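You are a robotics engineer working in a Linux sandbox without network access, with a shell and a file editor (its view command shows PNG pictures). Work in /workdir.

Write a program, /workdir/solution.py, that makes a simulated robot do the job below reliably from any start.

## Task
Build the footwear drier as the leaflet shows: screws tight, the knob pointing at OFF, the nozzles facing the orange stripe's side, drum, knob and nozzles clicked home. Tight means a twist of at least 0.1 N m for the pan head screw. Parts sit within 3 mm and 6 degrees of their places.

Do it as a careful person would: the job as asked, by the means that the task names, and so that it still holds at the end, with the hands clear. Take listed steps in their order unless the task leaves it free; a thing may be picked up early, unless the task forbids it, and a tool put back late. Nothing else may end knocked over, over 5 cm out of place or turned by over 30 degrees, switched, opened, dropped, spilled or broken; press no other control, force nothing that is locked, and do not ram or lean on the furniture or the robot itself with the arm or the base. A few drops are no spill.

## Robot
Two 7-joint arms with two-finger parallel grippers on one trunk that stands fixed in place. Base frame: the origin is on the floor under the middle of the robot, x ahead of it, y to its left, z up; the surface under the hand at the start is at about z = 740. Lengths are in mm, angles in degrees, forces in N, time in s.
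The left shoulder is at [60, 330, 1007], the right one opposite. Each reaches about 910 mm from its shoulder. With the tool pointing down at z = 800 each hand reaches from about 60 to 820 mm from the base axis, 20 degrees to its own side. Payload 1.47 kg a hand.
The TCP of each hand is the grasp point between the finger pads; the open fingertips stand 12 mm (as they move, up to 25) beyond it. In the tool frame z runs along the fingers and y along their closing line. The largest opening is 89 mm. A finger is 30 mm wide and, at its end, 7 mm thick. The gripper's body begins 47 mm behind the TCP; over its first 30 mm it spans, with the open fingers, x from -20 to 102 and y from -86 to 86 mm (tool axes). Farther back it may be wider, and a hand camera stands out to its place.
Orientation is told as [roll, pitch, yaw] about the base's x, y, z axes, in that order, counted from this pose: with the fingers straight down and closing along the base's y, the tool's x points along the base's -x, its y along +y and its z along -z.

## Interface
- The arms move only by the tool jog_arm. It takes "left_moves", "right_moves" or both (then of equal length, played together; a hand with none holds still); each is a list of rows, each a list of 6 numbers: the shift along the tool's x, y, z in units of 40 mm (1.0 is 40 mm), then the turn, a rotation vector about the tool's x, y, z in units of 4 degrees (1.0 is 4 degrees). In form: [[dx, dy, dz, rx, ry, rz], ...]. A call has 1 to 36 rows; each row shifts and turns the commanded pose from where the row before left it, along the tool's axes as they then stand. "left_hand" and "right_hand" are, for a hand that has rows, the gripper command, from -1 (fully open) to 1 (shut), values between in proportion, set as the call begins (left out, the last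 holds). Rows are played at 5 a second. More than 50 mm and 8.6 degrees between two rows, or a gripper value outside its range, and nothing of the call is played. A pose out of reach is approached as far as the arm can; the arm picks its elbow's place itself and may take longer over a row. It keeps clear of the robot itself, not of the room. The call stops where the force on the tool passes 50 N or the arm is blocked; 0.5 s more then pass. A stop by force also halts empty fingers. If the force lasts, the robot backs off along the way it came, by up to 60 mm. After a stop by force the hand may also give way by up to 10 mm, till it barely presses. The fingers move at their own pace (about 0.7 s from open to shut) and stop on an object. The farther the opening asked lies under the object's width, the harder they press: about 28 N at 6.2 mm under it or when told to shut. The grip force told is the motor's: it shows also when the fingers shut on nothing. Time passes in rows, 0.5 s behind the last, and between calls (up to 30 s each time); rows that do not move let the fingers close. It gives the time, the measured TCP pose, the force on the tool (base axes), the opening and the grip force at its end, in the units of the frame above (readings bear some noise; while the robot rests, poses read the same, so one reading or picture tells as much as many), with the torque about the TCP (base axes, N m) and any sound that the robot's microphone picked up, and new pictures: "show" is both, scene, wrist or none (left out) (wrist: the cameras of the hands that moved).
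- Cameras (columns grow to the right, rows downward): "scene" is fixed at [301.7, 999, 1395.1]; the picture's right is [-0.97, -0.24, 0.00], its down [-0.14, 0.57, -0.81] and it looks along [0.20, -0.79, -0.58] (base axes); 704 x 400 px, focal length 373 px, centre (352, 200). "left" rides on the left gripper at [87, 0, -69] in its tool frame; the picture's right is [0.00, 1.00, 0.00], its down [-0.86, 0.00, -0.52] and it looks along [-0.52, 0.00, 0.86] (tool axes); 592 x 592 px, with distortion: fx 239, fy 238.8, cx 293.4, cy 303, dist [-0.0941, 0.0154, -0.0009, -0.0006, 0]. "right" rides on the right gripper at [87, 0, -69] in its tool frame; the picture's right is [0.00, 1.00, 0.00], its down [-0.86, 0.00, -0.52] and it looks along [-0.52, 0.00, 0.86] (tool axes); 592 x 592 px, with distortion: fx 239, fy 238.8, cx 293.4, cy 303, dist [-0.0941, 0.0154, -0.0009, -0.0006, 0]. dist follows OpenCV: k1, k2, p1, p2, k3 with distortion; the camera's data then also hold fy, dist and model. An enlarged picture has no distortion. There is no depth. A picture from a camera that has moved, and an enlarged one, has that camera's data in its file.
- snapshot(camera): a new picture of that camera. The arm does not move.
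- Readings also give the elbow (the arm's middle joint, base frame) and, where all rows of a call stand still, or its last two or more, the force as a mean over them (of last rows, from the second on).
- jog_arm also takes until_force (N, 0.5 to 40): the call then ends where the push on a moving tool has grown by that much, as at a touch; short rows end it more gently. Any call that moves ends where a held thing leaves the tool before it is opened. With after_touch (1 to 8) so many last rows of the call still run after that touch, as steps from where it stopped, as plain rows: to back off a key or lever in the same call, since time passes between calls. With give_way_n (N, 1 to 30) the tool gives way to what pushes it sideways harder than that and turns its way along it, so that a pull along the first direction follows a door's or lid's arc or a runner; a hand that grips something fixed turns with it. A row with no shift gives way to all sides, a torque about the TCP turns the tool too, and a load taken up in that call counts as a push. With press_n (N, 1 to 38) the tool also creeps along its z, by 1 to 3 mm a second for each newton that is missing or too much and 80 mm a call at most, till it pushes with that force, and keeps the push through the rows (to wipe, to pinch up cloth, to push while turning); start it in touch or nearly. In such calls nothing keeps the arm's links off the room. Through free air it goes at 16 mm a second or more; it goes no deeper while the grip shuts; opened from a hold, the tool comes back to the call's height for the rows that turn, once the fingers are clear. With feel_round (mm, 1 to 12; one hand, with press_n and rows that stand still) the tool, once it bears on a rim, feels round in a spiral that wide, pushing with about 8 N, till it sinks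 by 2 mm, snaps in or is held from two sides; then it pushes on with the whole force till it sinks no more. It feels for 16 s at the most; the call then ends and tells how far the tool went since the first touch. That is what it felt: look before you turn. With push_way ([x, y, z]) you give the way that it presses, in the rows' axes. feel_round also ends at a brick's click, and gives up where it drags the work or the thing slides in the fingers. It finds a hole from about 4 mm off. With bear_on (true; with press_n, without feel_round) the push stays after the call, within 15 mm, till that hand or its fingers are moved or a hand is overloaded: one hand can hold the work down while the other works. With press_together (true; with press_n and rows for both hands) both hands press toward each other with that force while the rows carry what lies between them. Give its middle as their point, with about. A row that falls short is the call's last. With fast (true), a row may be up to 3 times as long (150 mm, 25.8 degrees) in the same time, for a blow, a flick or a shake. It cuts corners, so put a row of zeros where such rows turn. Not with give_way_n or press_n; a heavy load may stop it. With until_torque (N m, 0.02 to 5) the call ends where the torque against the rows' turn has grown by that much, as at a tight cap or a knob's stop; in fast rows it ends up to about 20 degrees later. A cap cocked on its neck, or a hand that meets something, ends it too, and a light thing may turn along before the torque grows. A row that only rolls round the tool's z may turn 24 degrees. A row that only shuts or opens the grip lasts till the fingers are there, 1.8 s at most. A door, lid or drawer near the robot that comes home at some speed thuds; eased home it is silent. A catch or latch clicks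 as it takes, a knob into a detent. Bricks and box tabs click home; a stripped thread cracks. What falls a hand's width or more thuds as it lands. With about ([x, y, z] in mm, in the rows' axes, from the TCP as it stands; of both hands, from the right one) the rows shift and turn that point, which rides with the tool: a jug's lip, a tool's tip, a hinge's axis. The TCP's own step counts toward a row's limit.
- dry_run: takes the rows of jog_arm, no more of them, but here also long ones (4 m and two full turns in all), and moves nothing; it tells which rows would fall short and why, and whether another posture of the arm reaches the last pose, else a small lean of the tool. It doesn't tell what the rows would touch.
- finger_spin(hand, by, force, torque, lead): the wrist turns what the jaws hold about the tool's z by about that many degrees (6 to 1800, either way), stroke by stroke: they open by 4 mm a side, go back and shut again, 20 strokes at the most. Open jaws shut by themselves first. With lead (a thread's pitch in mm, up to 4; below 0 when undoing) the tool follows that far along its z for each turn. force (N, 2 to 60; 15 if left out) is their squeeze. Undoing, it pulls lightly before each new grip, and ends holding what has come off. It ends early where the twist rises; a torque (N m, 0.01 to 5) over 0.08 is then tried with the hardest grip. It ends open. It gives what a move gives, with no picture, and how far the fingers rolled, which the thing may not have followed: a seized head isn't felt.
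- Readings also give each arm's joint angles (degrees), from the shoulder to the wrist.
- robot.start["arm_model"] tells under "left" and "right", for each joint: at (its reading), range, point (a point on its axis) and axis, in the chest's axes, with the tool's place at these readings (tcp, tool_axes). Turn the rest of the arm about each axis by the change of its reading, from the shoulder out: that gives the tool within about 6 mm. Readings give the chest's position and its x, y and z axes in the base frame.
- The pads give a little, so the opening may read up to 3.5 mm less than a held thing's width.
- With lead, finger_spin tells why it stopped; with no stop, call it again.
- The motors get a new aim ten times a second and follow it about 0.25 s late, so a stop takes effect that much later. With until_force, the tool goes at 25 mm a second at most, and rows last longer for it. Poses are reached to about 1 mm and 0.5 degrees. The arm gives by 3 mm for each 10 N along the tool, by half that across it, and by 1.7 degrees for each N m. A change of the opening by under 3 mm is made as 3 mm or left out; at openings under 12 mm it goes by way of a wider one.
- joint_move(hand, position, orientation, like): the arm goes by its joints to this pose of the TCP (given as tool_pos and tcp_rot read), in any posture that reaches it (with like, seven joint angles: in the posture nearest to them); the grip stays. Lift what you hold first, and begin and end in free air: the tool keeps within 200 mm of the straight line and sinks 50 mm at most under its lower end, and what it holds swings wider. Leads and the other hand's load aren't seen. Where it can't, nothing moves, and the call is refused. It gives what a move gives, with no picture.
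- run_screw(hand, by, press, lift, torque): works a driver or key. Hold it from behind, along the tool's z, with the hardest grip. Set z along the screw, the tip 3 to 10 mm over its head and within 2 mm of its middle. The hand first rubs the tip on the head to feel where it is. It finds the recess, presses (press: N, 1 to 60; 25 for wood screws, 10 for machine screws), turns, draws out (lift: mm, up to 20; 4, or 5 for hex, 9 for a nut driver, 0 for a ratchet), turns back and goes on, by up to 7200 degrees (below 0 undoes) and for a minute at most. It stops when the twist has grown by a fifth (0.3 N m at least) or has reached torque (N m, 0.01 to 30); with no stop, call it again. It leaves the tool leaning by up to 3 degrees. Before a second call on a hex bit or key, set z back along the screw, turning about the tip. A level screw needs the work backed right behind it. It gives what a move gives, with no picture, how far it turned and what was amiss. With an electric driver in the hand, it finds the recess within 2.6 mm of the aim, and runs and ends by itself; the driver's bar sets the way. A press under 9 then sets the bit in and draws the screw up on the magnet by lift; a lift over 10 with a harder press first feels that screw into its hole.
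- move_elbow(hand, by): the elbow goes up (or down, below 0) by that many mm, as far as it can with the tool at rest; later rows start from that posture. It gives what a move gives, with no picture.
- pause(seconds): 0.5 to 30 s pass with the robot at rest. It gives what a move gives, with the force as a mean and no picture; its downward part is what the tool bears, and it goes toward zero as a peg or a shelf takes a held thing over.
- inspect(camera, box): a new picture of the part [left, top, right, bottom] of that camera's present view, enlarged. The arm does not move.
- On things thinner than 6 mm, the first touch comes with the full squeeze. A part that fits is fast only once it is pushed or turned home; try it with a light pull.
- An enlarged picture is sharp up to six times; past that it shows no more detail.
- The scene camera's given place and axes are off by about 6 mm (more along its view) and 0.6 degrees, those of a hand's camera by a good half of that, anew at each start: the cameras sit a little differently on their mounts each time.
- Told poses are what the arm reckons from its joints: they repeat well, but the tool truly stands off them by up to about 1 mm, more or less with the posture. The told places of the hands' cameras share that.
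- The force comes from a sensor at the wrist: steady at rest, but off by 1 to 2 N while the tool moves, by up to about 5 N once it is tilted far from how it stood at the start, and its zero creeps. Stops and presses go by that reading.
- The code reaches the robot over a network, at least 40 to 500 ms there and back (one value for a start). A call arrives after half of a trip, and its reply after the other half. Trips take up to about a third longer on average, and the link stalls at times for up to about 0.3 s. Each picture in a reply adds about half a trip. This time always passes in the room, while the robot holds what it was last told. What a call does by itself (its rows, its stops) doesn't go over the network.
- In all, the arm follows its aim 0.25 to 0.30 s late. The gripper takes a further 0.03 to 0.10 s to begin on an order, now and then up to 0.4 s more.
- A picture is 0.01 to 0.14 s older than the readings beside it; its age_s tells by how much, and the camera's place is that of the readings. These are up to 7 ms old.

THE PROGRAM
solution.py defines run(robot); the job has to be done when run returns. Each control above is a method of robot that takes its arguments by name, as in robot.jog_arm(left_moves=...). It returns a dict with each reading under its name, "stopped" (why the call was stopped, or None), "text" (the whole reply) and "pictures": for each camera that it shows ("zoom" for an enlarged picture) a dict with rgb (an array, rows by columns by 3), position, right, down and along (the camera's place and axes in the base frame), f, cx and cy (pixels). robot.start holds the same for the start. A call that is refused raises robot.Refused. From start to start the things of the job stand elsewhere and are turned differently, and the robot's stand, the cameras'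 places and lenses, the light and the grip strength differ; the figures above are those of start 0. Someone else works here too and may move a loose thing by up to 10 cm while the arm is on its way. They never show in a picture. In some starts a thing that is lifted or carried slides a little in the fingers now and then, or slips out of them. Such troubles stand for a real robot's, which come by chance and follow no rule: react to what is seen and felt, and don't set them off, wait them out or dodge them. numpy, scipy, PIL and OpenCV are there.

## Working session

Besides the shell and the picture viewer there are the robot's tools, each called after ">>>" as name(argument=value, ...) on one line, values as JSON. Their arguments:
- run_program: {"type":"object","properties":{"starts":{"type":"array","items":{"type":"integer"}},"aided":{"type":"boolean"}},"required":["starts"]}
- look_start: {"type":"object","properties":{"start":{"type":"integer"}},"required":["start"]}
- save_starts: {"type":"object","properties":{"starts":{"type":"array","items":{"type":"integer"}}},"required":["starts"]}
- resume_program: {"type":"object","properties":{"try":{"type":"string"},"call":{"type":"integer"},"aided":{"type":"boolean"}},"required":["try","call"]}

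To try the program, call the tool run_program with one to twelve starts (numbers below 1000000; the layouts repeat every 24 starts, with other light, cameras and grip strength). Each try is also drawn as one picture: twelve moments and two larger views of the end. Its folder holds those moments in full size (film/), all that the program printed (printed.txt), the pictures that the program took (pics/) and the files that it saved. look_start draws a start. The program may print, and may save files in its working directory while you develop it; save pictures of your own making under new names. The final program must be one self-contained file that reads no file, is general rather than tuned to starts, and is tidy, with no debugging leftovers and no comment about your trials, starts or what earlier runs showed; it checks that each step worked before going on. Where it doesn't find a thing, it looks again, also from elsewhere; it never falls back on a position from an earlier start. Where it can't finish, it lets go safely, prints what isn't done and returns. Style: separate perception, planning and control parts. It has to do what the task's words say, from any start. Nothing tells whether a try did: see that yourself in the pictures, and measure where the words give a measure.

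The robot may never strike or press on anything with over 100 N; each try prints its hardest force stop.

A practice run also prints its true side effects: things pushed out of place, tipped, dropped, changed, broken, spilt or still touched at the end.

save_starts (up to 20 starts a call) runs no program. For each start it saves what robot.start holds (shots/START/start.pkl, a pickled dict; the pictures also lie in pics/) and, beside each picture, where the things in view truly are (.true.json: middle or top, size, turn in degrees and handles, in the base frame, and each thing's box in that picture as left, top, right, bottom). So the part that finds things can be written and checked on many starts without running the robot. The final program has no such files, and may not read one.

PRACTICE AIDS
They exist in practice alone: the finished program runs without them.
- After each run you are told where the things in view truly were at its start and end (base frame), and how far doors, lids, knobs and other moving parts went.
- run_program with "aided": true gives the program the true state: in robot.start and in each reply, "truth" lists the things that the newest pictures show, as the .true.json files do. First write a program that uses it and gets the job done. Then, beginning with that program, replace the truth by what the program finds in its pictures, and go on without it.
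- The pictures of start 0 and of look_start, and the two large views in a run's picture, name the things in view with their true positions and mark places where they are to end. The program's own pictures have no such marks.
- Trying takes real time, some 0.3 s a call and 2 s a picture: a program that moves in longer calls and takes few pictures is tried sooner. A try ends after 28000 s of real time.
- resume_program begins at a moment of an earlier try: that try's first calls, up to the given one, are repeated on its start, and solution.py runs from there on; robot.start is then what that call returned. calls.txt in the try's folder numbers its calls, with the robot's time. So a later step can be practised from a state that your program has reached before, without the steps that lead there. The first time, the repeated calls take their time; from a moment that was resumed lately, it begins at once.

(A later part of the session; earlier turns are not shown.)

```bash
cd /workdir && cat dev/src/50_planning.py
```

```text
# ======================================================================================================
# PLANNING
# ======================================================================================================

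HAND_DOWN = np.diag([-1.0, 1.0, -1.0])          # the tool's axes where roll, pitch and yaw read zero
HOVER = 70                                      # from this far above a grip the hand takes its last look


def pointing_down(place, yaw=180, lean=0):
    """A tool pose. At yaw 180 the camera is on the far side; a lean raises the camera's side."""
    return shift(*place) @ turn(Z, yaw) @ turn(Y, lean) @ frame(HAND_DOWN)


def excess(value, easy, limit):
    """A cost that is zero up to the easy value, rises to one at the limit, and is infinite beyond it."""
    share = np.maximum((value - easy) / (limit - easy), 0)
    return np.where(share > 1, np.inf, share ** 2)


def dots(a, b):
    return (a * b).sum(-1, keepdims=True)


class Posture:
    """How an arm stands, with its elbow up, when its tool is at each of the given poses."""

    UPPER_ARM, FOREARM, KINK, WRIST, HAND = 298, 351, np.radians(12.7), 76, 247

    def __init__(self, shoulder, tools):
        along = tools[:, :3, 2]
        flange = tools[:, :3, 3] - self.HAND * along - shoulder
        forearm = unit(flange * (1, 1, 0))
        for _ in range(4):
            outward = unit(forearm - dots(forearm, along) * along)
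            wrist = flange - self.WRIST * outward
            stretch = norm(wrist, axis=1, keepdims=True)
            way = wrist / stretch
            up = unit(Z - way[:, 2:] * way)
            ahead = (self.UPPER_ARM ** 2 - self.FOREARM ** 2 + stretch ** 2) / (2 * stretch)
            height = np.sqrt(np.maximum(self.UPPER_ARM ** 2 - ahead ** 2, 0))
            dip = np.arctan2(height, stretch - ahead) + self.KINK
            forearm = np.cos(dip) * way - np.sin(dip) * up
        under = -np.sin(dip) * way - np.cos(dip) * up
        self.wrist, self.elbow = shoulder + wrist, shoulder + ahead * way + height * up
        self.stretch = stretch[:, 0]
        self.bend = np.degrees(np.arccos(np.clip(dots(forearm, along), -1, 1)))[:, 0]
        self.roll = np.degrees(np.arctan2(np.abs(dots(np.cross(forearm, under), along)), dots(under, along)))[:, 0]
        self.twist = np.degrees(np.arctan2(dots(outward, tools[:, :3, 1]), dots(outward, tools[:, :3, 0])))[:, 0]

    def strain(self, lenient=0):
        """The cost of each posture, leaving out the twist of the last joint."""
        return (1.5 * excess(self.stretch, 570, 636 + 7 * lenient) + excess(-self.stretch, -300, -240 + 30 * lenient)
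                + excess(-self.bend, -35, -12 + 6 * lenient) + excess(self.bend, 115, 140 + 10 * lenient)
                + excess(self.roll, 80, 115 + 15 * lenient))

    def cost(self):
        return self.strain() + excess(np.abs(self.twist), 100, 150) + np.abs(self.twist) / 600

    def links(self):
        """Points along the forearm."""
        return self.wrist[:, None] + np.array([0, 0.2, 0.4])[:, None] * (self.elbow - self.wrist)[:, None]


@functools.cache
def hand_cloud(opening, shut_to=None):
    """Points on the hand, the corners first, and for each the margin (see Relief) that it must keep."""
    solids = hand_shape(opening).solids
    parts = [(solid, 5, 1) for solid in solids[:4]] + [(solid, 8, 2) for solid in solids[4:8]] + [(solids[8], 16, 3)]
    parts += [(Solid(corners), 18, 3) for corners in (box((30, 107), (-15, 15), (-150, -62)),
                                                      box((-55, -30), (-17, 17), (-118, -80)),
                                                      lathe((50, -160), (50, -210), sides=8))]
    if shut_to is not None:
        parts += [(solid, 8, 1) for solid in hand_shape(shut_to).solids[:2]]
    clouds = [(solid.corners, margin) for solid, _, margin in parts]
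    clouds += [(solid.skin(spacing), margin) for solid, spacing, margin in parts]
    return (np.vstack([points for points, _ in clouds]).astype(np.float32),
            np.concatenate([np.full(len(points), margin) for points, margin in clouds]))


class Relief:
    """The height of whatever stands on the table, as maps with ever wider margins."""

    CELL, CORNER, SIZE = 2.0, np.float32([100, -800]), (600, 1000)
    MARGINS = [(0, 0), (2, 0.6), (4, 3), (10, 8), (26, 20), (60, 50)]           # sideways and upward
    NARROW, WIDE, FOREARM = 3, 4, 5

    def __init__(self, bodies, floor=TABLE):
        top = np.full(self.SIZE, floor, np.float32)
        for body in bodies:
            skin = body.skin().astype(np.float32)
            np.maximum.at(top.ravel(), self._cells(skin), skin[:, 2])
        maps, rounds = [], 0
        for sideways, upward in self.MARGINS:
            for rounds in range(rounds + 1, int(sideways / self.CELL) + 1):
                top = cv2.dilate(top, cv2.getStructuringElement(cv2.MORPH_RECT if rounds % 2 else cv2.MORPH_CROSS, (3, 3)))
            maps.append(top + upward)
        self.maps = np.array(maps)

    def _cells(self, points):
        rows, columns = (np.clip(((points[..., axis] - self.CORNER[axis]) / self.CELL).astype(np.int32), 0, size - 1)
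                         for axis, size in enumerate(self.SIZE))
        return rows * self.SIZE[1] + columns

    def room(self, points, *margins):
        """How far each cloud of points stands above the relief, for each of the given margins."""
        cells = self._cells(points)
        return [(points[..., 2] - self.maps.ravel()[cells + margin * self.maps[0].size]).min(-1) for margin in margins]

    def cost(self, tools, cloud):
        """The cost of lowering the hand straight down to each pose: infinite if it would touch something."""
        (points, margins), tools = cloud, tools.astype(np.float32)
        cost = np.full(len(tools), np.inf)
        likely = np.flatnonzero(self.room(carry_all(tools, points[:80]), margins[:80])[0] > 0)
        for part in np.array_split(likely, 1 + len(likely) // 200):
            least, more, most = self.room(carry_all(tools[part], points), margins, margins + 1, margins + 2)
            cost[part] = np.where(least > 0, 0.8 * (more < 0) + 0.3 * (most < 0), np.inf)
        return cost

    def free_ground(self, world):
        """Points on the table, and how far each lies from all things and from the table's edge."""
        points = box(*(corner + self.CELL * np.arange(0, size, 2) for corner, size in zip(self.CORNER, self.SIZE)), (TABLE,))
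        bare = self.maps[2, ::2, ::2] < TABLE + 4
        bare &= world.open_ground(points).reshape(bare.shape)
        return points, 2 * self.CELL * cv2.distanceTransform(bare.astype(np.uint8), cv2.DIST_L2, 5).ravel() + 4


def curve(shoulder, start, end, long_way, bulge):
    """Poses from start to end that turn about the vertical. A bulge draws them toward an easy, upright posture."""
    change = end[:3, :3] @ start[:3, :3].T
    yaw = np.degrees(np.arctan2(change[1, 0] - change[0, 1], change[0, 0] + change[1, 1]))
    tilt = Rotation.from_matrix(turn(Z, -yaw)[:3, :3] @ change).as_rotvec()
    yaw -= np.copysign(360, yaw) * long_way
    count = max(gap(start, end)[0] / 22, (abs(yaw) + np.degrees(norm(tilt))) / 5, 20 * bulge, 1)
    share = np.linspace(0, 1, int(np.ceil(count)) + 1)[:, None]
    axes = (Rotation.from_rotvec(share * np.radians(yaw) * Z) * Rotation.from_rotvec(share * tilt)).as_matrix() @ start[:3, :3]
    places = start[:3, 3] + share * (end - start)[:3, 3]
    pull, outward = bulge * np.sin(np.pi * share), (places - shoulder) * (1, 1, 0)
    poses = np.tile(np.eye(4), (len(share), 1, 1))
    poses[:, :3, :3] = Rotation.from_rotvec(pull * np.cross(axes[:, :, 2], -Z)).as_matrix() @ axes
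    poses[:, :3, 3] = places + pull * (450 * unit(outward) - outward)
    return poses


def route(shoulder, relief, start, end, points, twist=None):
    """Poses that take the points (of hand and load) from straight above start to straight above end, or None."""
    for margin, bulge in itertools.product((Relief.WIDE, Relief.NARROW), (0, 0.4, 0.8)):
        for long_way in (False, True):
            poses = curve(shoulder, start, end, long_way, bulge)
            lifts = np.maximum(-relief.room(carry_all(poses, points), margin)[0],
                               -relief.room(Posture(shoulder, poses).links(), Relief.FOREARM)[0]).clip(0)
            steps = np.abs(np.subtract.outer(np.arange(len(poses)), np.arange(len(poses))))
            poses[:, 2, 3] += (lifts - 25 * np.maximum(steps - 1, 0)).max(1)
            posture = Posture(shoulder, poses)
            twists = np.unwrap(posture.twist, period=360)
            twists += 0 if twist is None else 360 * np.round((twist - twists[0]) / 360)
            strain = np.isinf(posture.strain(lenient=1)) | (np.abs(twists) > max(163, abs(twists[0]) + 1))
            if not strain[2:].any() and not strain[-1] and posture.stretch.max() < 646:
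                return poses
    return None


def load_points(kind, grip):
    """Points on a held part, in the tool's frame."""
    return carry(inv(grip), kind.shape.skin[:400])


class Grips:
    """Ways to hold a thing: tool poses in its own frame, with their widths and costs."""

    PADS = [(0, 22, 0), (0, 13, 0.1), (0, 6.5, 0.4), (0, 4, 0.8), (9, 6, 0.9), (-9, 6, 0.9), (11.5, 2.7, 1.6),
            (-11.5, 2.7, 1.6)]                  # where a pad touches: off its middle, back from its tip; and the cost

    def __init__(self, poses, widths, costs):
        self.poses, self.widths, self.costs = np.array(poses), np.array(widths), np.array(costs)

    @classmethod
    @functools.cache
    def of(cls, kind):
        """All the grips at its pinches with which the open hand keeps clear of the thing itself."""
        skin, grips = kind.shape.skin[:max(100, len(kind.shape.skin) // 8)], []
        for point, line, width, cost in kind.pinches:
            down = unit(np.cross(line, np.cross(-Z if abs(line[2]) < 0.99 else X, line)))
            pinch = frame(np.c_[np.cross(line, down), line, down], point)
            for (side, back, pad_cost), angle in itertools.product(cls.PADS, np.arange(0, 360, 11.25)):
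                grip = pinch @ turn(Y, angle) @ shift(-side, 0, back - fingertip(width))
                points = carry(inv(grip), skin)
                near = points[points[:, 2] < fingertip(width) + 5]
                if (hand_shape(pick_opening(width)).distance(near) > np.where(near[:, 2] < -30, 5, 0.5)).all():
                    grips += [(grip @ turn(Z, flip), width, cost + pad_cost) for flip in (0, 180)]
        return cls(*zip(*grips))


def pick_opening(width):
    return round(min(width + np.clip(0.4 * width, 8, 14), 88))


def release_opening(width):
    return round(max(width + 8, 14))


Move = collections.namedtuple("Move", "cost arm thing start grip width goal final", defaults=[False])
Move.__doc__ = "An arm takes a thing by a grip from its pose at the start to a goal, which is final if it is its seat."


class Planner:
    """Chooses how to move one thing. It shuns the tool poses at which something has gone wrong."""

    RELAY = 1.5                                 # the cost of setting a thing down on the way

    def __init__(self, world, thing, arms, shunned=(), grips=None, ignored=()):
        self.world, self.thing, self.arms, self.shunned = world, thing, arms, shunned
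        self.kind, self.around = thing.kind, Relief(world.besides(thing, *ignored))
        if thing.base in arms:
            self.grips = Grips([inv(thing.local)], [thing.base.opening], [0])
            self.starts, self.picks = thing.pose[None], {thing.base: np.zeros((1, 1))}
        else:
            sunk = -self.around.room(thing.corners()[None], 0)[0][0]
            self.grips = grips or Grips.of(self.kind)
            self.starts = shift(z=sunk if 0 < sunk < 1.5 else 0) @ thing.pose @ self.kind.spins
            self.picks = {arm: self.rate(arm, self.starts, HOVER, picking=True) + self.grips.costs for arm in arms}

    def rate(self, arm, poses, rise, picking=False, wanted=True):
        """The cost of each wanted grip at each pose of the thing, if the hand comes down by rise."""
        grips, relief, ups = self.grips, self.around, poses[:, 2, :3]
        slant, sink = ups @ grips.poses[:, :3, 1].T, -ups @ grips.poses[:, :3, 2].T
        which, grip = np.nonzero((np.abs(slant) < 0.2) & (sink > 0.42) & wanted)
        tools = poses[which] @ grips.poses[grip]
        low = Posture(arm.shoulder, tools)
        cost = np.maximum(low.cost(), Posture(arm.shoulder, moved(tools, rise * Z)).cost())
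        cost += 3.5 * (1 - sink[which, grip]) + 20 * slant[which, grip] ** 2 + 3 * np.maximum(-tools[:, 2, 0], 0)
        cost[relief.room(low.links(), Relief.FOREARM)[0] < 0] = np.inf
        for pose in self.shunned:
            cost += 1.5 * (norm((tools - pose)[:, :3] / (0.6, 0.6, 0.6, 60), axis=(1, 2)) < 1)
        for width in np.unique(grips.widths):
            some = np.flatnonzero((grips.widths[grip] == width) & np.isfinite(cost))
            opening = pick_opening(width) if picking else release_opening(width)
            cost[some] += relief.cost(tools[some], hand_cloud(opening, round(width)))
        costs = np.full(slant.shape, np.inf)
        costs[which, grip] = cost
        return costs

    def can_pick(self, arm):
        """Which of the grips the arm can take where the thing is now."""
        return np.isfinite(self.picks[arm]).any(0)

    def can_pick_any(self, arm):
        return self.can_pick(arm).any()

    def _move(self, arm, goals, places, rise):
        """The cheapest move to one of the goals for which there is a route."""
        picks, grips = self.picks[arm], self.grips
        totals = picks.min(0) + places.min(0)
        for index in np.argsort(totals)[:4]:
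            if np.isfinite(totals[index]):
                start, goal = self.starts[picks[:, index].argmin()], goals[places[:, index].argmin()]
                grip, width = grips.poses[index], grips.widths[index]
                points = np.vstack([hand_cloud(round(width))[0][::3], load_points(self.kind, grip)])
                if route(arm.shoulder, self.around, start @ grip, shift(z=rise) @ goal @ grip, points) is not None:
                    return Move(totals[index], arm, self.thing, start, grip, width, goal)
        return None

    def _spots(self, arms, keep_out=()):
        """Free places on the table that these arms reach, and their costs; the best come first."""
        relief = Relief([*self.world.besides(self.thing), *keep_out]) if keep_out else self.around
        points, room = relief.free_ground(self.world)
        span = norm(self.kind.shape.corners - self.kind.heart, axis=1).max()
        room = room - (span / 2 if self.kind in PIPES else span)
        distances = np.array([norm((points - arm.shoulder)[:, :2], axis=1) for arm in arms])
        cost = (2.5 * excess(-room, -110, -8) + norm(points - self.thing.heart, axis=1) / 1500
                + (excess(distances, 620, 780) + excess(-distances, -420, -300)).sum(0))
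        while np.isfinite(cost.min()):
            spot = points[cost.argmin()]
            yield spot, cost.min()
            cost[norm(points - spot, axis=1) < 80] = np.inf

    def _stands(self, arm, spot, wanted, picking=False):
        """The poses in which the thing can stand at a spot, and for each of them the cost of each wanted grip."""
        stands = shift(*spot) @ np.vstack(self.kind.stands)
        costs = self.rate(arm, (stands[:, None] @ self.kind.spins).reshape(-1, 4, 4), HOVER, picking, wanted)
        return stands, costs.reshape(len(stands), len(self.kind.spins), -1)

    def _set_down(self, arm, spot, sequels):
        """The move that stands the thing at a spot so that it and its sequel (a cost for each stand) are cheapest."""
        stands, places = self._stands(arm, spot, self.can_pick(arm))
        totals = (places.min(1) + self.picks[arm].min(0)).min(1) + sequels
        for index in np.argsort(totals)[:3]:
            move = np.isfinite(totals[index]) and self._move(arm, stands[index] @ self.kind.spins, places[index], HOVER)
            if move:
                return move._replace(cost=totals[index])
        return None

    def _sequels(self, arm, spot, seats):
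        """For each stand at a spot, the cost of going on to the seat: at once, or after standing the thing upright."""
        ends = seats + self.grips.costs
        upright = np.vstack(self.kind.stands)[:, 2, 2] > 0.99
        righting = np.full(len(ends), np.inf)
        if upright.any() and not upright.all():
            righting = self._stands(arm, spot, True)[1][upright].min((0, 1)) + self.grips.costs + 2 * self.RELAY
        picks = self._stands(arm, spot, np.isfinite(np.minimum(ends, righting)), picking=True)[1].min(1)
        return self.RELAY + np.minimum((picks + ends).min(1), np.where(upright, np.inf, (picks + righting).min(1)))

    def aside(self, keep_out=()):
        """A move to any free place, upright if that can be."""
        tilts = 1 - np.vstack(self.kind.stands)[:, 2, 2]
        return cheapest(self._set_down(arm, spot, cost + 2 * tilts) for arm in filter(self.can_pick_any, self.picks)
                        for spot, cost in itertools.islice(self._spots([arm], keep_out), 4))

    def anyhow(self):
        """A move that lowers the held thing onto a free place, turned just as it is."""
        arm, thing = self.thing.base, self.thing
        lowest = min(thing.corners()[:, 2].min(), carry(arm.pose, hand_cloud(round(arm.opening))[0])[:, 2].min())
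        for spot, cost in self._spots([arm]):
            goal = shift(*(spot - (*thing.heart[:2], lowest))) @ thing.pose
            return Move(cost, arm, thing, thing.pose, inv(thing.local), arm.opening, goal)
        return None

    def direct(self, home, rise):
        """The move that takes the thing home with one grip."""
        homes = home @ self.kind.spins
        best = cheapest(self._move(arm, homes, self.rate(arm, homes, rise, wanted=self.can_pick(arm)), rise)
                        for arm in self.picks)
        return best and best._replace(final=True)

    def toward(self, home, rise):
        """The move that takes the thing home, or the first of the moves that do so by way of the table."""
        best = self.direct(home, rise)
        if best and best.cost < 4.5:
            return best
        seats = {arm: self.rate(arm, home @ self.kind.spins, rise) for arm in self.arms}
        pairs = [(first, second, self._spots({first, second})) for first in filter(self.can_pick_any, self.picks)
                 for second in self.arms if np.isfinite(seats[second]).any()]
        for tried in range(20):
            for first, second, spots in pairs:
                for spot, cost in itertools.islice(spots, 1):
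                    sequels = cost + self._sequels(second, spot, seats[second].min(0))
                    if np.isfinite(sequels).any():
                        best = cheapest([best, self._set_down(first, spot, sequels)])
            if best and tried >= 3:
                break
        return best


def cheapest(moves):
    return min(filter(None, moves), key=lambda move: move.cost, default=None)


def plan_clearing(world, thing, arms, shunned, home, rise):
    """A move that takes away one of the loose things which keep this one from being brought home."""
    near = sorted((other for other in world.loose() if other is not thing),
                  key=lambda other: min(norm((other.heart - place)[:2]) for place in (thing.heart, home[:3, 3]))
                  - other.heart[2])
    for count in range(1, min(len(near), 8) + 1):
        wanted = Planner(world, thing, arms, shunned, ignored=near[:count]).toward(home, rise)
        if wanted:
            hands = [Body(hand_shape(88), pose @ wanted.grip) for pose in (wanted.start, wanted.goal)]
            moves = (Planner(world, other, arms, shunned).aside(hands) for other in reversed(near[:count]))
            return next(filter(None, moves), None)
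    return None


def case_place(world, shoulder):
    """Where the case should stand so that an upright tool reaches all of it, and the things that are in the way."""
    case = world.one(CASE)
    steps = box(np.arange(-300, 61, 15), np.arange(-210, 301, 15), np.arange(-90, 91, 15))
    shares = np.linspace(0, 1, 7)
    turns = {yaw: np.array([about(case.pose[:3, 3], turn(Z, yaw * share)) @ case.pose for share in shares])
             for yaw in np.unique(steps[:, 2])}
    paths = moved(np.array([turns[yaw] for yaw in steps[:, 2]]), shares[:, None] * (steps * (1, 1, 0))[:, None])
    work = carry_all(paths[:, -1], np.array([(*place, 0) for place in SOCKETS + SCREW_HOLES]))
    reach = norm((work - shoulder)[..., :2], axis=2)
    cost = (1.5 * excess(reach.max(1), 560, 622) + excess(-reach.min(1), -380, -320) + norm(steps[:, :2], axis=1) / 150
            + np.abs(steps[:, 2]) / 25 + 1.5 * steps.any(1)
            + excess(-world.inset(carry_all(paths[:, -1], slab((220, 170, 0)))).min(1), -25, -4))
    paths, cost = paths[np.isfinite(cost)], cost[np.isfinite(cost)]
    in_the_way = {}
    for thing in world.besides(case):
        points = carry(thing.pose, np.vstack([thing.shape.skin[:60], thing.shape.corners[::1 + len(thing.shape.corners) // 40]]))
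        if thing.kind is EASEL:
            points = carry(thing.pose, box((0,), np.arange(-212, 213, 10), (0,)))
        local = np.abs(carry_all(inv(paths).reshape(-1, 4, 4).astype(np.float32), points.astype(np.float32))[..., :2])
        room = np.maximum(local[..., 0] - 110, local[..., 1] - 85).min(1).reshape(len(paths), -1)
        if thing in world.loose():
            in_the_way[thing] = (room.min(1) < np.clip(room[:, 0] - 1, 3, 12)) | (room[:, -1] < np.minimum(room[:, 0] - 1, 25))
            cost += in_the_way[thing] * (5 if thing.kind is PLATE else 1.5)
        else:
            cost[room.min(1) < np.minimum(room[:, 0] - 1, 20)] = np.inf
        if thing.kind is DRIVER:
            cost += 3 * excess(-room[:, -1], -120, -30)
    if not np.isfinite(cost).any():
        return case.pose[None], []
    return paths[cost.argmin()], [thing for thing, hit in in_the_way.items() if hit[cost.argmin()]]


def plan_drag(world, arm, path, shunned):
    """The grip on the case's wall with which to draw it along the path."""
    planner = Planner(world, world.one(CASE), [arm], shunned)
    grips = planner.grips
    pulls = carry(path[0], grips.poses[:, :3, 3]) - path[0][:3, 3]
    lever = np.abs(np.cross(pulls, unit((path[-1] - path[0])[:3, 3]))[:, 2])
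    totals = (planner.picks[arm][0] + planner.rate(arm, path[1:], HOVER, picking=True).max(0)
              + lever / 60 + excess(grips.poses[:, 2, 2], -1, -0.9))
    best = totals.argmin()
    if np.isfinite(totals[best]):
        return Move(totals[best], arm, planner.thing, path[0], grips.poses[best], grips.widths[best], path[-1])
    return None


def plan_press(arms, relief, point):
    """The arm and the upright pose with which shut fingertips press on a point."""
    tools = np.array([pointing_down(point + fingertip(0) * Z, yaw) for yaw in range(0, 360, 15)])
    costs = np.array([Posture(arm.shoulder, moved(tools, 25 * Z)).cost() + relief.cost(moved(tools, 10 * Z), hand_cloud(0))
                      for arm in arms])
    arm, tool = np.unravel_index(costs.argmin(), costs.shape)
    return (arms[arm], tools[tool]) if np.isfinite(costs.min()) else (None, None)


def plan_view(arms, world, thing, earlier=()):
    """The arm and the pose from which its camera sees a thing well, and otherwise than from the earlier eyes."""
    others, skin = world.besides(thing), carry(thing.pose, thing.shape.skin[:40])
    relief, points = Relief(others + [thing]), hand_cloud(88)[0][::3]
    turns = np.array([pointing_down((0, 0, 0), yaw, lean) for yaw in range(0, 360, 30) for lean in (0, 15, 30, 45)])
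    options = []
    for arm, extra in itertools.product(arms, (0, 60, 140)):
        cameras = turns @ arm.mount
        distance = 150 + thing.shape.radius + extra
        eyes = thing.heart - distance * unit(cameras[:, :3, 2] - 0.1 * cameras[:, :3, 1])
        tools = moved(turns, eyes - cameras[:, :3, 3])
        cost = Posture(arm.shoulder, tools).cost() + extra / 100 + 0.5 * arm.parked
        cost[relief.room(carry_all(tools, points), Relief.WIDE)[0] < 0] = np.inf
        for eye in earlier:
            cost += 2 * np.exp(-norm(eyes - eye, axis=1) / 60)
        options += [(cost[index], arm, tools[index], eyes[index]) for index in np.flatnonzero(np.isfinite(cost))]
    options = sorted(options, key=lambda option: option[0])[:40]
    hidden = [np.any([body.hides(eye, skin) for body in others], axis=0).mean() for *_, eye in options]
    if not options:
        return None, None
    return options[np.argmin([option[0] + 5 * share for option, share in zip(options, hidden)])][1:3]
```

```bash
cd /workdir && cat dev/src/25_kinds.py dev/src/40_world.py
```

```text
class Kind:
    """What is known of one sort of thing.

    colours   the colour labels that it mostly shows; also, those that it shows here and there
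    spins     the turns that leave it as it is
    downs     its directions that point down where it can be set on the table; odd_downs, where else it may rest
    pinches   where fingers can take it: (point between them, their closing line, width, cost)
    decks     the heights of its flat tops, on which other things may lie
    marks     points on or beside it that show other colours, and these colours
    """

    def __init__(self, name, shape, colours, spins=(np.eye(4),), downs=(-Z,), odd_downs=(), pinches=(), decks=(),
                 marks=None, also=""):
        self.name, self.shape, self.colours, self.also = name, shape, colours.split(), also.split()
        self.spins, self.pinches, self.decks, self.marks = np.array(spins), pinches, decks, marks
        self.heart, self.height = shape.skin.mean(0), shape.corners[:, 2].max()
        self.stands = [self._rests(down) for down in downs]
        self.rests = np.vstack(self.stands + [self._rests(down) for down in odd_downs])

    def _rests(self, down):
        """The poses in which it rests with that direction down and its heart over the origin, at every heading."""
        rest = swing(down, -Z)
        rest = shift(*-carry(rest, self.heart)[:2], -carry(rest, self.shape.corners)[:, 2].min()) @ rest
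        alike = sum(np.allclose(spin[:3, :3] @ down, down) for spin in self.spins)
        return np.array([turn(Z, yaw) @ rest for yaw in np.arange(0, 360 / alike - 1, 15)])

    def is_at_rest(self, pose):
        """Whether the pose is tilted like one in which the thing rests on level ground."""
        return ((pose @ self.spins)[:, 2, :3] @ self.rests[:, 2, :3].T).max() > np.cos(np.radians(8))

    def turned_like(self, pose, other):
        """Of the poses that look the same as the given one, the one that is turned most like the other."""
        poses = pose @ self.spins
        pose = poses[np.argmax((poses[:, :3, :3] * other[:3, :3]).sum((1, 2)))]
        return pose @ turn(Z, twist_of(inv(pose) @ other)[5]) if len(self.spins) >= len(ROUND) else pose


def spins_of(count):
    return [turn(Z, 360 * k / count) for k in range(count)]


def across(width, *heights, line=Y, cost=0.0):
    return [((0, 0, height), line, width, cost) for height in heights]


def pipe_kind(name, length, colours):
    spins = [spin @ about((0, 0, length / 2), turn(X, flip)) for flip in (0, 180) for spin in ROUND]
    return Kind(name, pipe_shape(length), colours, spins, odd_downs=[X], also="dark",
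                pinches=across(26, length - 20) + across(26, length - 8, length - 45, cost=0.4))


ROUND = spins_of(24)
CASE = Kind("case", case_shape(), "dark grey", decks=[FLOOR], also="pale", pinches=[
    *(((x, y, 48), Y, 4, 0) for x in (-60, 0, 60) for y in (-83, 83)),
    *(((x, y, 48), X, 4, 0) for x in (-108, 108) for y in (-40, 40))])
PLATE = Kind("plate", plate_shape(), "pale grey", decks=[6], also="dark red",
             pinches=[((0, 45, 11), Y, 38, 0)] + [((x, y, 20), unit((x, y, 0)), 37, 3.0) for x, y in SOCKETS])
MOTOR = Kind("motor", Shape([peg(18, 0, 21, bevel=1), peg(2, 21, 31)], spacing=1.5), "pale grey dark shade", ROUND, (-Z, X),
             pinches=across(36, 15))
DRUM = Kind("drum", drum_shape(), "yellow", ROUND, (-Z, X, Z), pinches=across(52, 9))
HEATER = Kind("heater", heater_shape(), "red grey dark pale shade", spins_of(2), (-Z, X, Y),
              pinches=across(50, 28) + across(22, 28, line=X, cost=0.3), marks=(box((-7, 7), (-22, 22), (5, 20, 35)), "red"))
FILTER = Kind("filter", Shape([block(70, 8, 0, 41, bevel=1)], spacing=1.5), "green pale grey", spins_of(2), (-Z, Y),
              pinches=across(70, 29, line=X) + across(8, 31, cost=0.3), marks=(box((-33, 0, 33), (0,), (3, 20, 39)), "green"))
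TIMER = Kind("timer", Shape([block(40, 40, 0, 33.5, bevel=0.8), peg(3, 33.5, 63)], spacing=1.5), "blue", spins_of(4),
             (-Z, X), pinches=across(40, 23))
POD = Kind("pod", Shape([peg(15, 0, 24, bevel=2)], spacing=1.5), "purple", ROUND, (-Z, X), [Z], across(30, 17))
KNOB = Kind("knob", knob_shape(), "dark grey", downs=(-Z, X, -X), odd_downs=(Z, Y, -Y),
            pinches=[((0, 0, 8), bearing(angle), 31.8, 0) for angle in range(0, 180, 15)],
            marks=(box((0,), (3, 5, 7, 9, 11), (17,)), "pale grey"))
SCREW_DOWN = unit((1, 0, -0.19))                # a screw lies on the rims of its head and of its tip
SCREW = Kind("screw", screw_shape(), "grey dark pale shade", ROUND, [SCREW_DOWN], (-Z, Z), across(11, 18) + [
    ((-0.8, 0, 11), turn(SCREW_DOWN, skew)[:3, 1], width, 3.0)
    for skew, width in ((30, 16), (60, 20), (90, 20), (120, 20), (150, 16))])
PIPES = LONG_PIPE, SHORT_PIPE = pipe_kind("long pipe", 160, "dark"), pipe_kind("short pipe", 100, "pale grey")
NOZZLE = Kind("nozzle", nozzle_shape(), "orange wood", downs=(-Z, bearing(-4.6), bearing(184.6)),
              pinches=across(33, 16, 26, line=X) + [((0, -10, 21.5), Y, 53, 0.5)])
DRIVER = Kind("screwdriver", driver_shape(), "yellow dark", ROUND, [X], [-Z], across(32, 180))
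JIG = Kind("jig", jig_shape(), "wood orange", decks=[11.5, 19.7], also="pale red yellow")
RACK = Kind("rack", Shape([block(250, 60, 0, 10)] + [peg(9, 10, 32, (x, 0), 2) for x in (-96, -32, 32, 96)]),
            "wood orange", spins_of(2), decks=[10])
EASEL = Kind("leaflet", easel_shape(), "pale grey", also="dark table blue purple red green yellow wood orange", marks=(np.vstack([
    box((-10, -30), np.linspace(-200, 200, 9), (0,)), box((0, 10, 20), (-240, -224, 224, 240), (0,))]), "table shade"))
EASEL.rests = np.array([turn(Z, yaw) @ EASEL.rests[0] for yaw in range(-40, 41, 8)])      # it faces the robot

INVENTORY = [EASEL, CASE, PLATE, RACK, JIG, DRIVER, *[LONG_PIPE] * 2, *[SHORT_PIPE] * 2, *[NOZZLE] * 4, *[HEATER] * 2,
             FILTER, TIMER, DRUM, POD, MOTOR, KNOB, *[SCREW] * 2]


class Thing(Body):
    """A thing of the job. One that is built in, or held, rides on its base."""

    def __init__(self, kind):
        self.kind, self.shape = kind, kind.shape
        self.base, self.local, self.found = None, None, False

    @property
    def pose(self):
        return self.local if self.base is None else self.base.pose @ self.local

    @pose.setter
    def pose(self, pose):
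        self.local = pose if self.base is None else inv(self.base.pose) @ pose

    @property
    def heart(self):
        return carry(self.pose, self.kind.heart)

    def ride_on(self, base):
        pose = self.pose
        self.base = base
        self.pose = pose

    def corners(self):
        return carry(self.pose, self.shape.corners)

    def rides_on(self, other):
        return self is other or (isinstance(self.base, Thing) and self.base.rides_on(other))


def away_from(places):
    """The region that leaves out these places."""
    return lambda points: np.all([norm((points - place)[:, :2], axis=1) > 15 for place in places], axis=0)


class World:
    """What is known of the table top and of the things on it."""

    SURE, LEAST = 0.62, 0.48                    # merits: beyond doubt from afar, and the least to be believed close by
    FAINT = 0.3                                 # with less support than this, a fit has not found its thing

    def __init__(self):
        self.things = [Thing(kind) for kind in INVENTORY]
        self.edges = None

    def all_of(self, kind):
        return [thing for thing in self.things if thing.kind is kind]

    def one(self, kind):
        return self.all_of(kind)[0]

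    def besides(self, *left_out):
        """The things that have been found, without the given ones and what rides on these."""
        return [thing for thing in self.things
                if thing.found and not any(thing.rides_on(other) for other in left_out)]

    def loose(self):
        """The parts that the robot may pick up."""
        return [thing for thing in self.besides()
                if thing.base is None and thing.kind.pinches and thing.kind not in (CASE, DRIVER)]

    def missing(self):
        """The things that the job needs and whose places are not known."""
        return [thing for thing in self.things if not thing.found and thing.kind not in (EASEL, RACK)]

    def lose(self, thing):
        """Notes that a thing has fallen, and is to be sought under where it was."""
        thing.ride_on(None)
        thing.pose, thing.found = shift(*thing.heart[:2], TABLE) @ thing.kind.rests[0], False

    def inset(self, points):
        """How far points lie within the edge of the table."""
        return -(points[..., :2] @ self.edges[:, :2].T + self.edges[:, 2]).max(-1)

    def outline_table(self, views):
        self.edges = ConvexHull(table_outline(views)).equations

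    def blank_room(self, view):
        """Marks what the view shows beyond the table."""
        points = box(np.arange(250, 1300, 10), np.arange(-700, 1150, 10), (TABLE,))
        view.labels[covered(view, points[self.inset(points) > 0]) == 0] = COLOURS.index("beyond")

    def open_ground(self, points):
        """Which points lie over the table and not behind the leaflet."""
        open_ = self.inset(points) > 5
        if self.one(EASEL).found:
            local = carry(inv(self.one(EASEL).pose), points)
            open_ &= (local[:, 0] < 0) | (np.abs(local[:, 1]) > 215)
        return open_

    def search(self, thing, views, region=lambda points: True, tumbled=False):
        search = Search(thing.kind, views, self.besides(thing))
        return search.best(lambda points: self.open_ground(points) & region(points), tumbled)

    def discover(self, views, kinds):
        """Takes in the missing things of these kinds that the views show beyond doubt. Screws are too small for that."""
        for thing in self.things:
            if not thing.found and thing.kind in kinds and thing.kind is not SCREW:
                pose, merit = self.search(thing, views)
                if merit > (self.SURE if thing.kind.pinches else self.LEAST):
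                    thing.pose, thing.found = pose, True

    def locate(self, thing, views):
        """Fits a loose thing anew in close views, and searches round about if it is not where it was thought to be."""
        search, place = Search(thing.kind, views, self.besides(thing)), thing.heart
        pose, merit = search.refine(thing.pose, 2.0, not thing.kind.is_at_rest(thing.pose))
        small = thing.shape.radius < 25
        for radius, tumbled, enough in ((15, False, 1 if small else 0.7), (150, False, 0.6), (50, True, 0.55)):
            if merit < enough:
                other, better = search.best(
                    lambda points: (norm((points - place)[:, :2], axis=1) < radius) & (self.inset(points) > 0), tumbled)
                if better > merit + (0.02 if radius == 15 else 0.08):
                    pose, merit = thing.kind.turned_like(other, thing.pose), better
        thing.found = merit > self.LEAST
        if thing.found:
            thing.pose = pose
        return merit

    def refit(self, thing, views):
        """Fits a thing anew, and first all that it stands on. Returns whether the lowest of them was seen."""
        others = [other for other in self.besides() if other is not thing]
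        if thing.base is None:
            thing.pose = moved(thing.pose, (TABLE - thing.pose[2, 3]) * Z)
            pose, support = fit(thing, views, (2, 2, 0.5, 0.02, 0.02, 1), others)
            if support < self.FAINT:
                self.locate(thing, views)
            else:
                thing.pose = pose
            return thing.found
        seen = self.refit(thing.base, views)
        lean = 1.0 if thing.kind in (*PIPES, DRIVER) else 0.02
        spin = 1.0 if len(thing.kind.spins) == 1 else 0.02
        thing.pose = fit(thing, views, (0.4, 0.4, 0.3, lean, lean, spin), others, pivot=thing.pose[:3, 3])[0]
        return seen

    def refit_held(self, thing, views):
        """Fits a thing in the hand. It sits much as it was gripped, unless it has slid down or swung in the fingers."""
        hand, others = thing.base, self.besides(thing)
        line, skin = hand.pose[:3, 1], carry(thing.local, thing.shape.skin)
        pinched = skin[np.argsort(np.maximum(np.abs(skin[:, 0]) - 15, np.abs(skin[:, 2] - 6) - 19).clip(0)
                                  - 0.1 * np.abs(skin[:, 1]))[:10]]
        pivot, fits = carry(hand.pose, pinched.mean(0) * (1, 0, 1)), []
        for way, leeway in ((thing.heart - views[0].eye, (1, 0.4, 0.2, 1, 1, 1)), (-Z, (1.5, 0.4, 5, 1, 6, 1))):
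            side = unit(np.cross(line, way))
            fits.append(fit(thing, views, leeway, others, np.c_[side, line, np.cross(side, line)], pivot))
        firm, slid = fits
        thing.pose, support = slid if slid[1] > firm[1] + 0.06 else firm
        return support > self.FAINT

    def measure(self, thing, views):
        """Fits a part that has been put in its seat, but may stand high or askew there. Returns whether it was seen."""
        if not self.refit(thing.base, views):
            return False
        spin = 3.0 if len(thing.kind.spins) == 1 else 0.02
        thing.pose, support = fit(thing, views, (0.5, 0.5, 2.5, 1.5, 1.5, spin), self.besides(thing), pivot=thing.pose[:3, 3])
        return support > self.FAINT

    def notice_gone(self, view):
        """Gives up the loose things in whose places the view shows the bare table."""
        for thing in self.loose():
            skin = carry(thing.pose, thing.shape.skin[:60])
            if thing.kind is not SCREW and view.frames(skin, 40).all() and norm(thing.heart - view.eye) < 450:
                bare = is_one_of(view.sample(view.labels, skin), ["table"])
                if bare.mean() > 0.6:
                    thing.found = False
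```

>>> run_program(starts=[0,2], aided=true)

```text
start 0: the program ran to its end; ended at 2134 s after 1030 calls; force stops 2, the hardest at 50 N; side effects: none; picture: runs/028_start0/film.png
truly, at the start (base frame, mm): drier case middle [693.0, 137.0, 769.0], turned 93.0 degrees; blower motor middle [554.0, 74.0, 755.0], turned -84.0 degrees; clockwork timer middle [407.0, 290.0, 771.0], turned 99.0 degrees; air filter middle [451.0, 46.0, 760.0], turned -29.0 degrees; heater block middle [532.0, 156.0, 760.0], turned 17.0 degrees; heater block middle [416.0, -130.0, 760.0], turned -77.0 degrees; socket plate middle [650.0, 458.0, 755.0], turned 179.0 degrees; scent pod middle [502.0, 382.0, 752.0], turned -112.0 degrees; long pipe middle [722.0, -224.0, 830.0], turned -88.0 degrees; long pipe middle [720.0, -160.0, 830.0], turned -88.0 degrees; short pipe middle [700.0, -347.0, 790.0], turned 9.0 degrees; short pipe middle [480.0, 195.0, 790.0], turned 31.0 degrees; blower drum middle [403.0, 202.0, 748.0], turned -160.0 degrees; pan head screw middle [512.0, 646.0, 744.0], turned 103.0 degrees; pan head screw middle [464.0, 589.0, 744.0], turned -103.0 degrees; timer knob middle [565.0, 260.0, 748.0], turned 122.0 degrees
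truly, at the end (base frame, mm): drier case middle [604.0, 228.0, 769.0], turned 93.0 degrees; socket plate middle [604.0, 228.0, 807.0], turned 93.0 degrees; scent pod middle [558.0, 226.0, 810.0], turned -24.0 degrees; long pipe middle [551.0, 295.0, 878.0], turned -94.0 degrees; long pipe middle [557.0, 155.0, 878.0], turned -25.0 degrees; short pipe middle [651.0, 300.0, 848.0], turned -2.0 degrees; short pipe middle [657.0, 160.0, 848.0], turned -62.0 degrees; pan head screw middle [600.0, 324.0, 792.0], turned 63.0 degrees; pan head screw middle [609.0, 132.0, 792.0], turned -136.0 degrees; timer knob middle [652.0, 230.0, 808.0], turned 92.0 degrees; air nozzle middle [667.0, 160.0, 908.0], turned 92.0 degrees; air nozzle middle [661.0, 300.0, 908.0], turned 93.0 degrees; air nozzle middle [561.0, 296.0, 968.0], turned 94.0 degrees; air nozzle middle [567.0, 156.0, 968.0], turned 94.0 degrees; cross screwdriver middle [499.0, 528.0, 854.0], turned -108.0 degrees; tool stand middle [470.0, 500.0, 782.0], turned -91.0 degrees
The footwear drier is built.

start 2: the program ran to its end; ended at 2193 s after 1097 calls; force stops 0; side effects: none; picture: runs/028_start2/film.png
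truly, at the start (base frame, mm): drier case middle [641.0, 339.0, 769.0], turned 105.0 degrees; blower motor middle [441.0, 350.0, 755.0], turned 57.0 degrees; clockwork timer middle [555.0, 552.0, 771.0], turned -161.0 degrees; air filter middle [537.0, 166.0, 760.0], turned 6.0 degrees; heater block middle [468.0, 18.0, 760.0], turned -88.0 degrees; heater block middle [505.0, 72.0, 760.0], turned -31.0 degrees; socket plate middle [688.0, 599.0, 755.0], turned 90.0 degrees; scent pod middle [510.0, 756.0, 752.0], turned 61.0 degrees; long pipe middle [673.0, -132.0, 830.0], turned -87.0 degrees; long pipe middle [670.0, -68.0, 830.0], turned -87.0 degrees; short pipe middle [810.0, 32.0, 790.0], turned -131.0 degrees; short pipe middle [568.0, 113.0, 790.0], turned -23.0 degrees; blower drum middle [469.0, 238.0, 748.0], turned 52.0 degrees; pan head screw middle [574.0, 720.0, 744.0], turned -44.0 degrees; pan head screw middle [505.0, 521.0, 744.0], turned -85.0 degrees; timer knob middle [417.0, 501.0, 748.0], turned -33.0 degrees
truly, at the end (base frame, mm): drier case middle [597.0, 338.0, 769.0], turned 105.0 degrees; air filter middle [539.0, 322.0, 768.0], turned -75.0 degrees; heater block middle [584.0, 393.0, 774.0], turned -75.0 degrees; socket plate middle [615.0, 341.0, 821.0], turned 97.0 degrees; scent pod middle [510.0, 756.0, 752.0], turned 61.0 degrees; long pipe middle [673.0, -132.0, 830.0], turned -87.0 degrees; long pipe middle [670.0, -68.0, 830.0], turned -87.0 degrees; short pipe middle [810.0, 32.0, 790.0], turned -131.0 degrees; short pipe middle [568.0, 113.0, 790.0], turned -23.0 degrees; pan head screw middle [622.0, 660.0, 744.0], turned 156.0 degrees; pan head screw middle [629.0, 247.0, 802.0], turned -83.0 degrees; timer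 knob middle [417.0, 501.0, 748.0], turned -33.0 degrees; air nozzle middle [632.0, 149.0, 755.0], turned 69.0 degrees; air nozzle middle [580.0, -36.0, 755.0], turned -65.0 degrees; air nozzle middle [470.0, -70.0, 755.0], turned -131.0 degrees; air nozzle middle [516.0, -176.0, 755.0], turned 117.0 degrees
Stopped, as the case cannot be found. Not done: put the screws in their holes; tighten the screws; put the screwdriver back; put the scent pod in; click the knob on, pointing at OFF; put the pipes in; click the nozzles on, facing the stripe.
```

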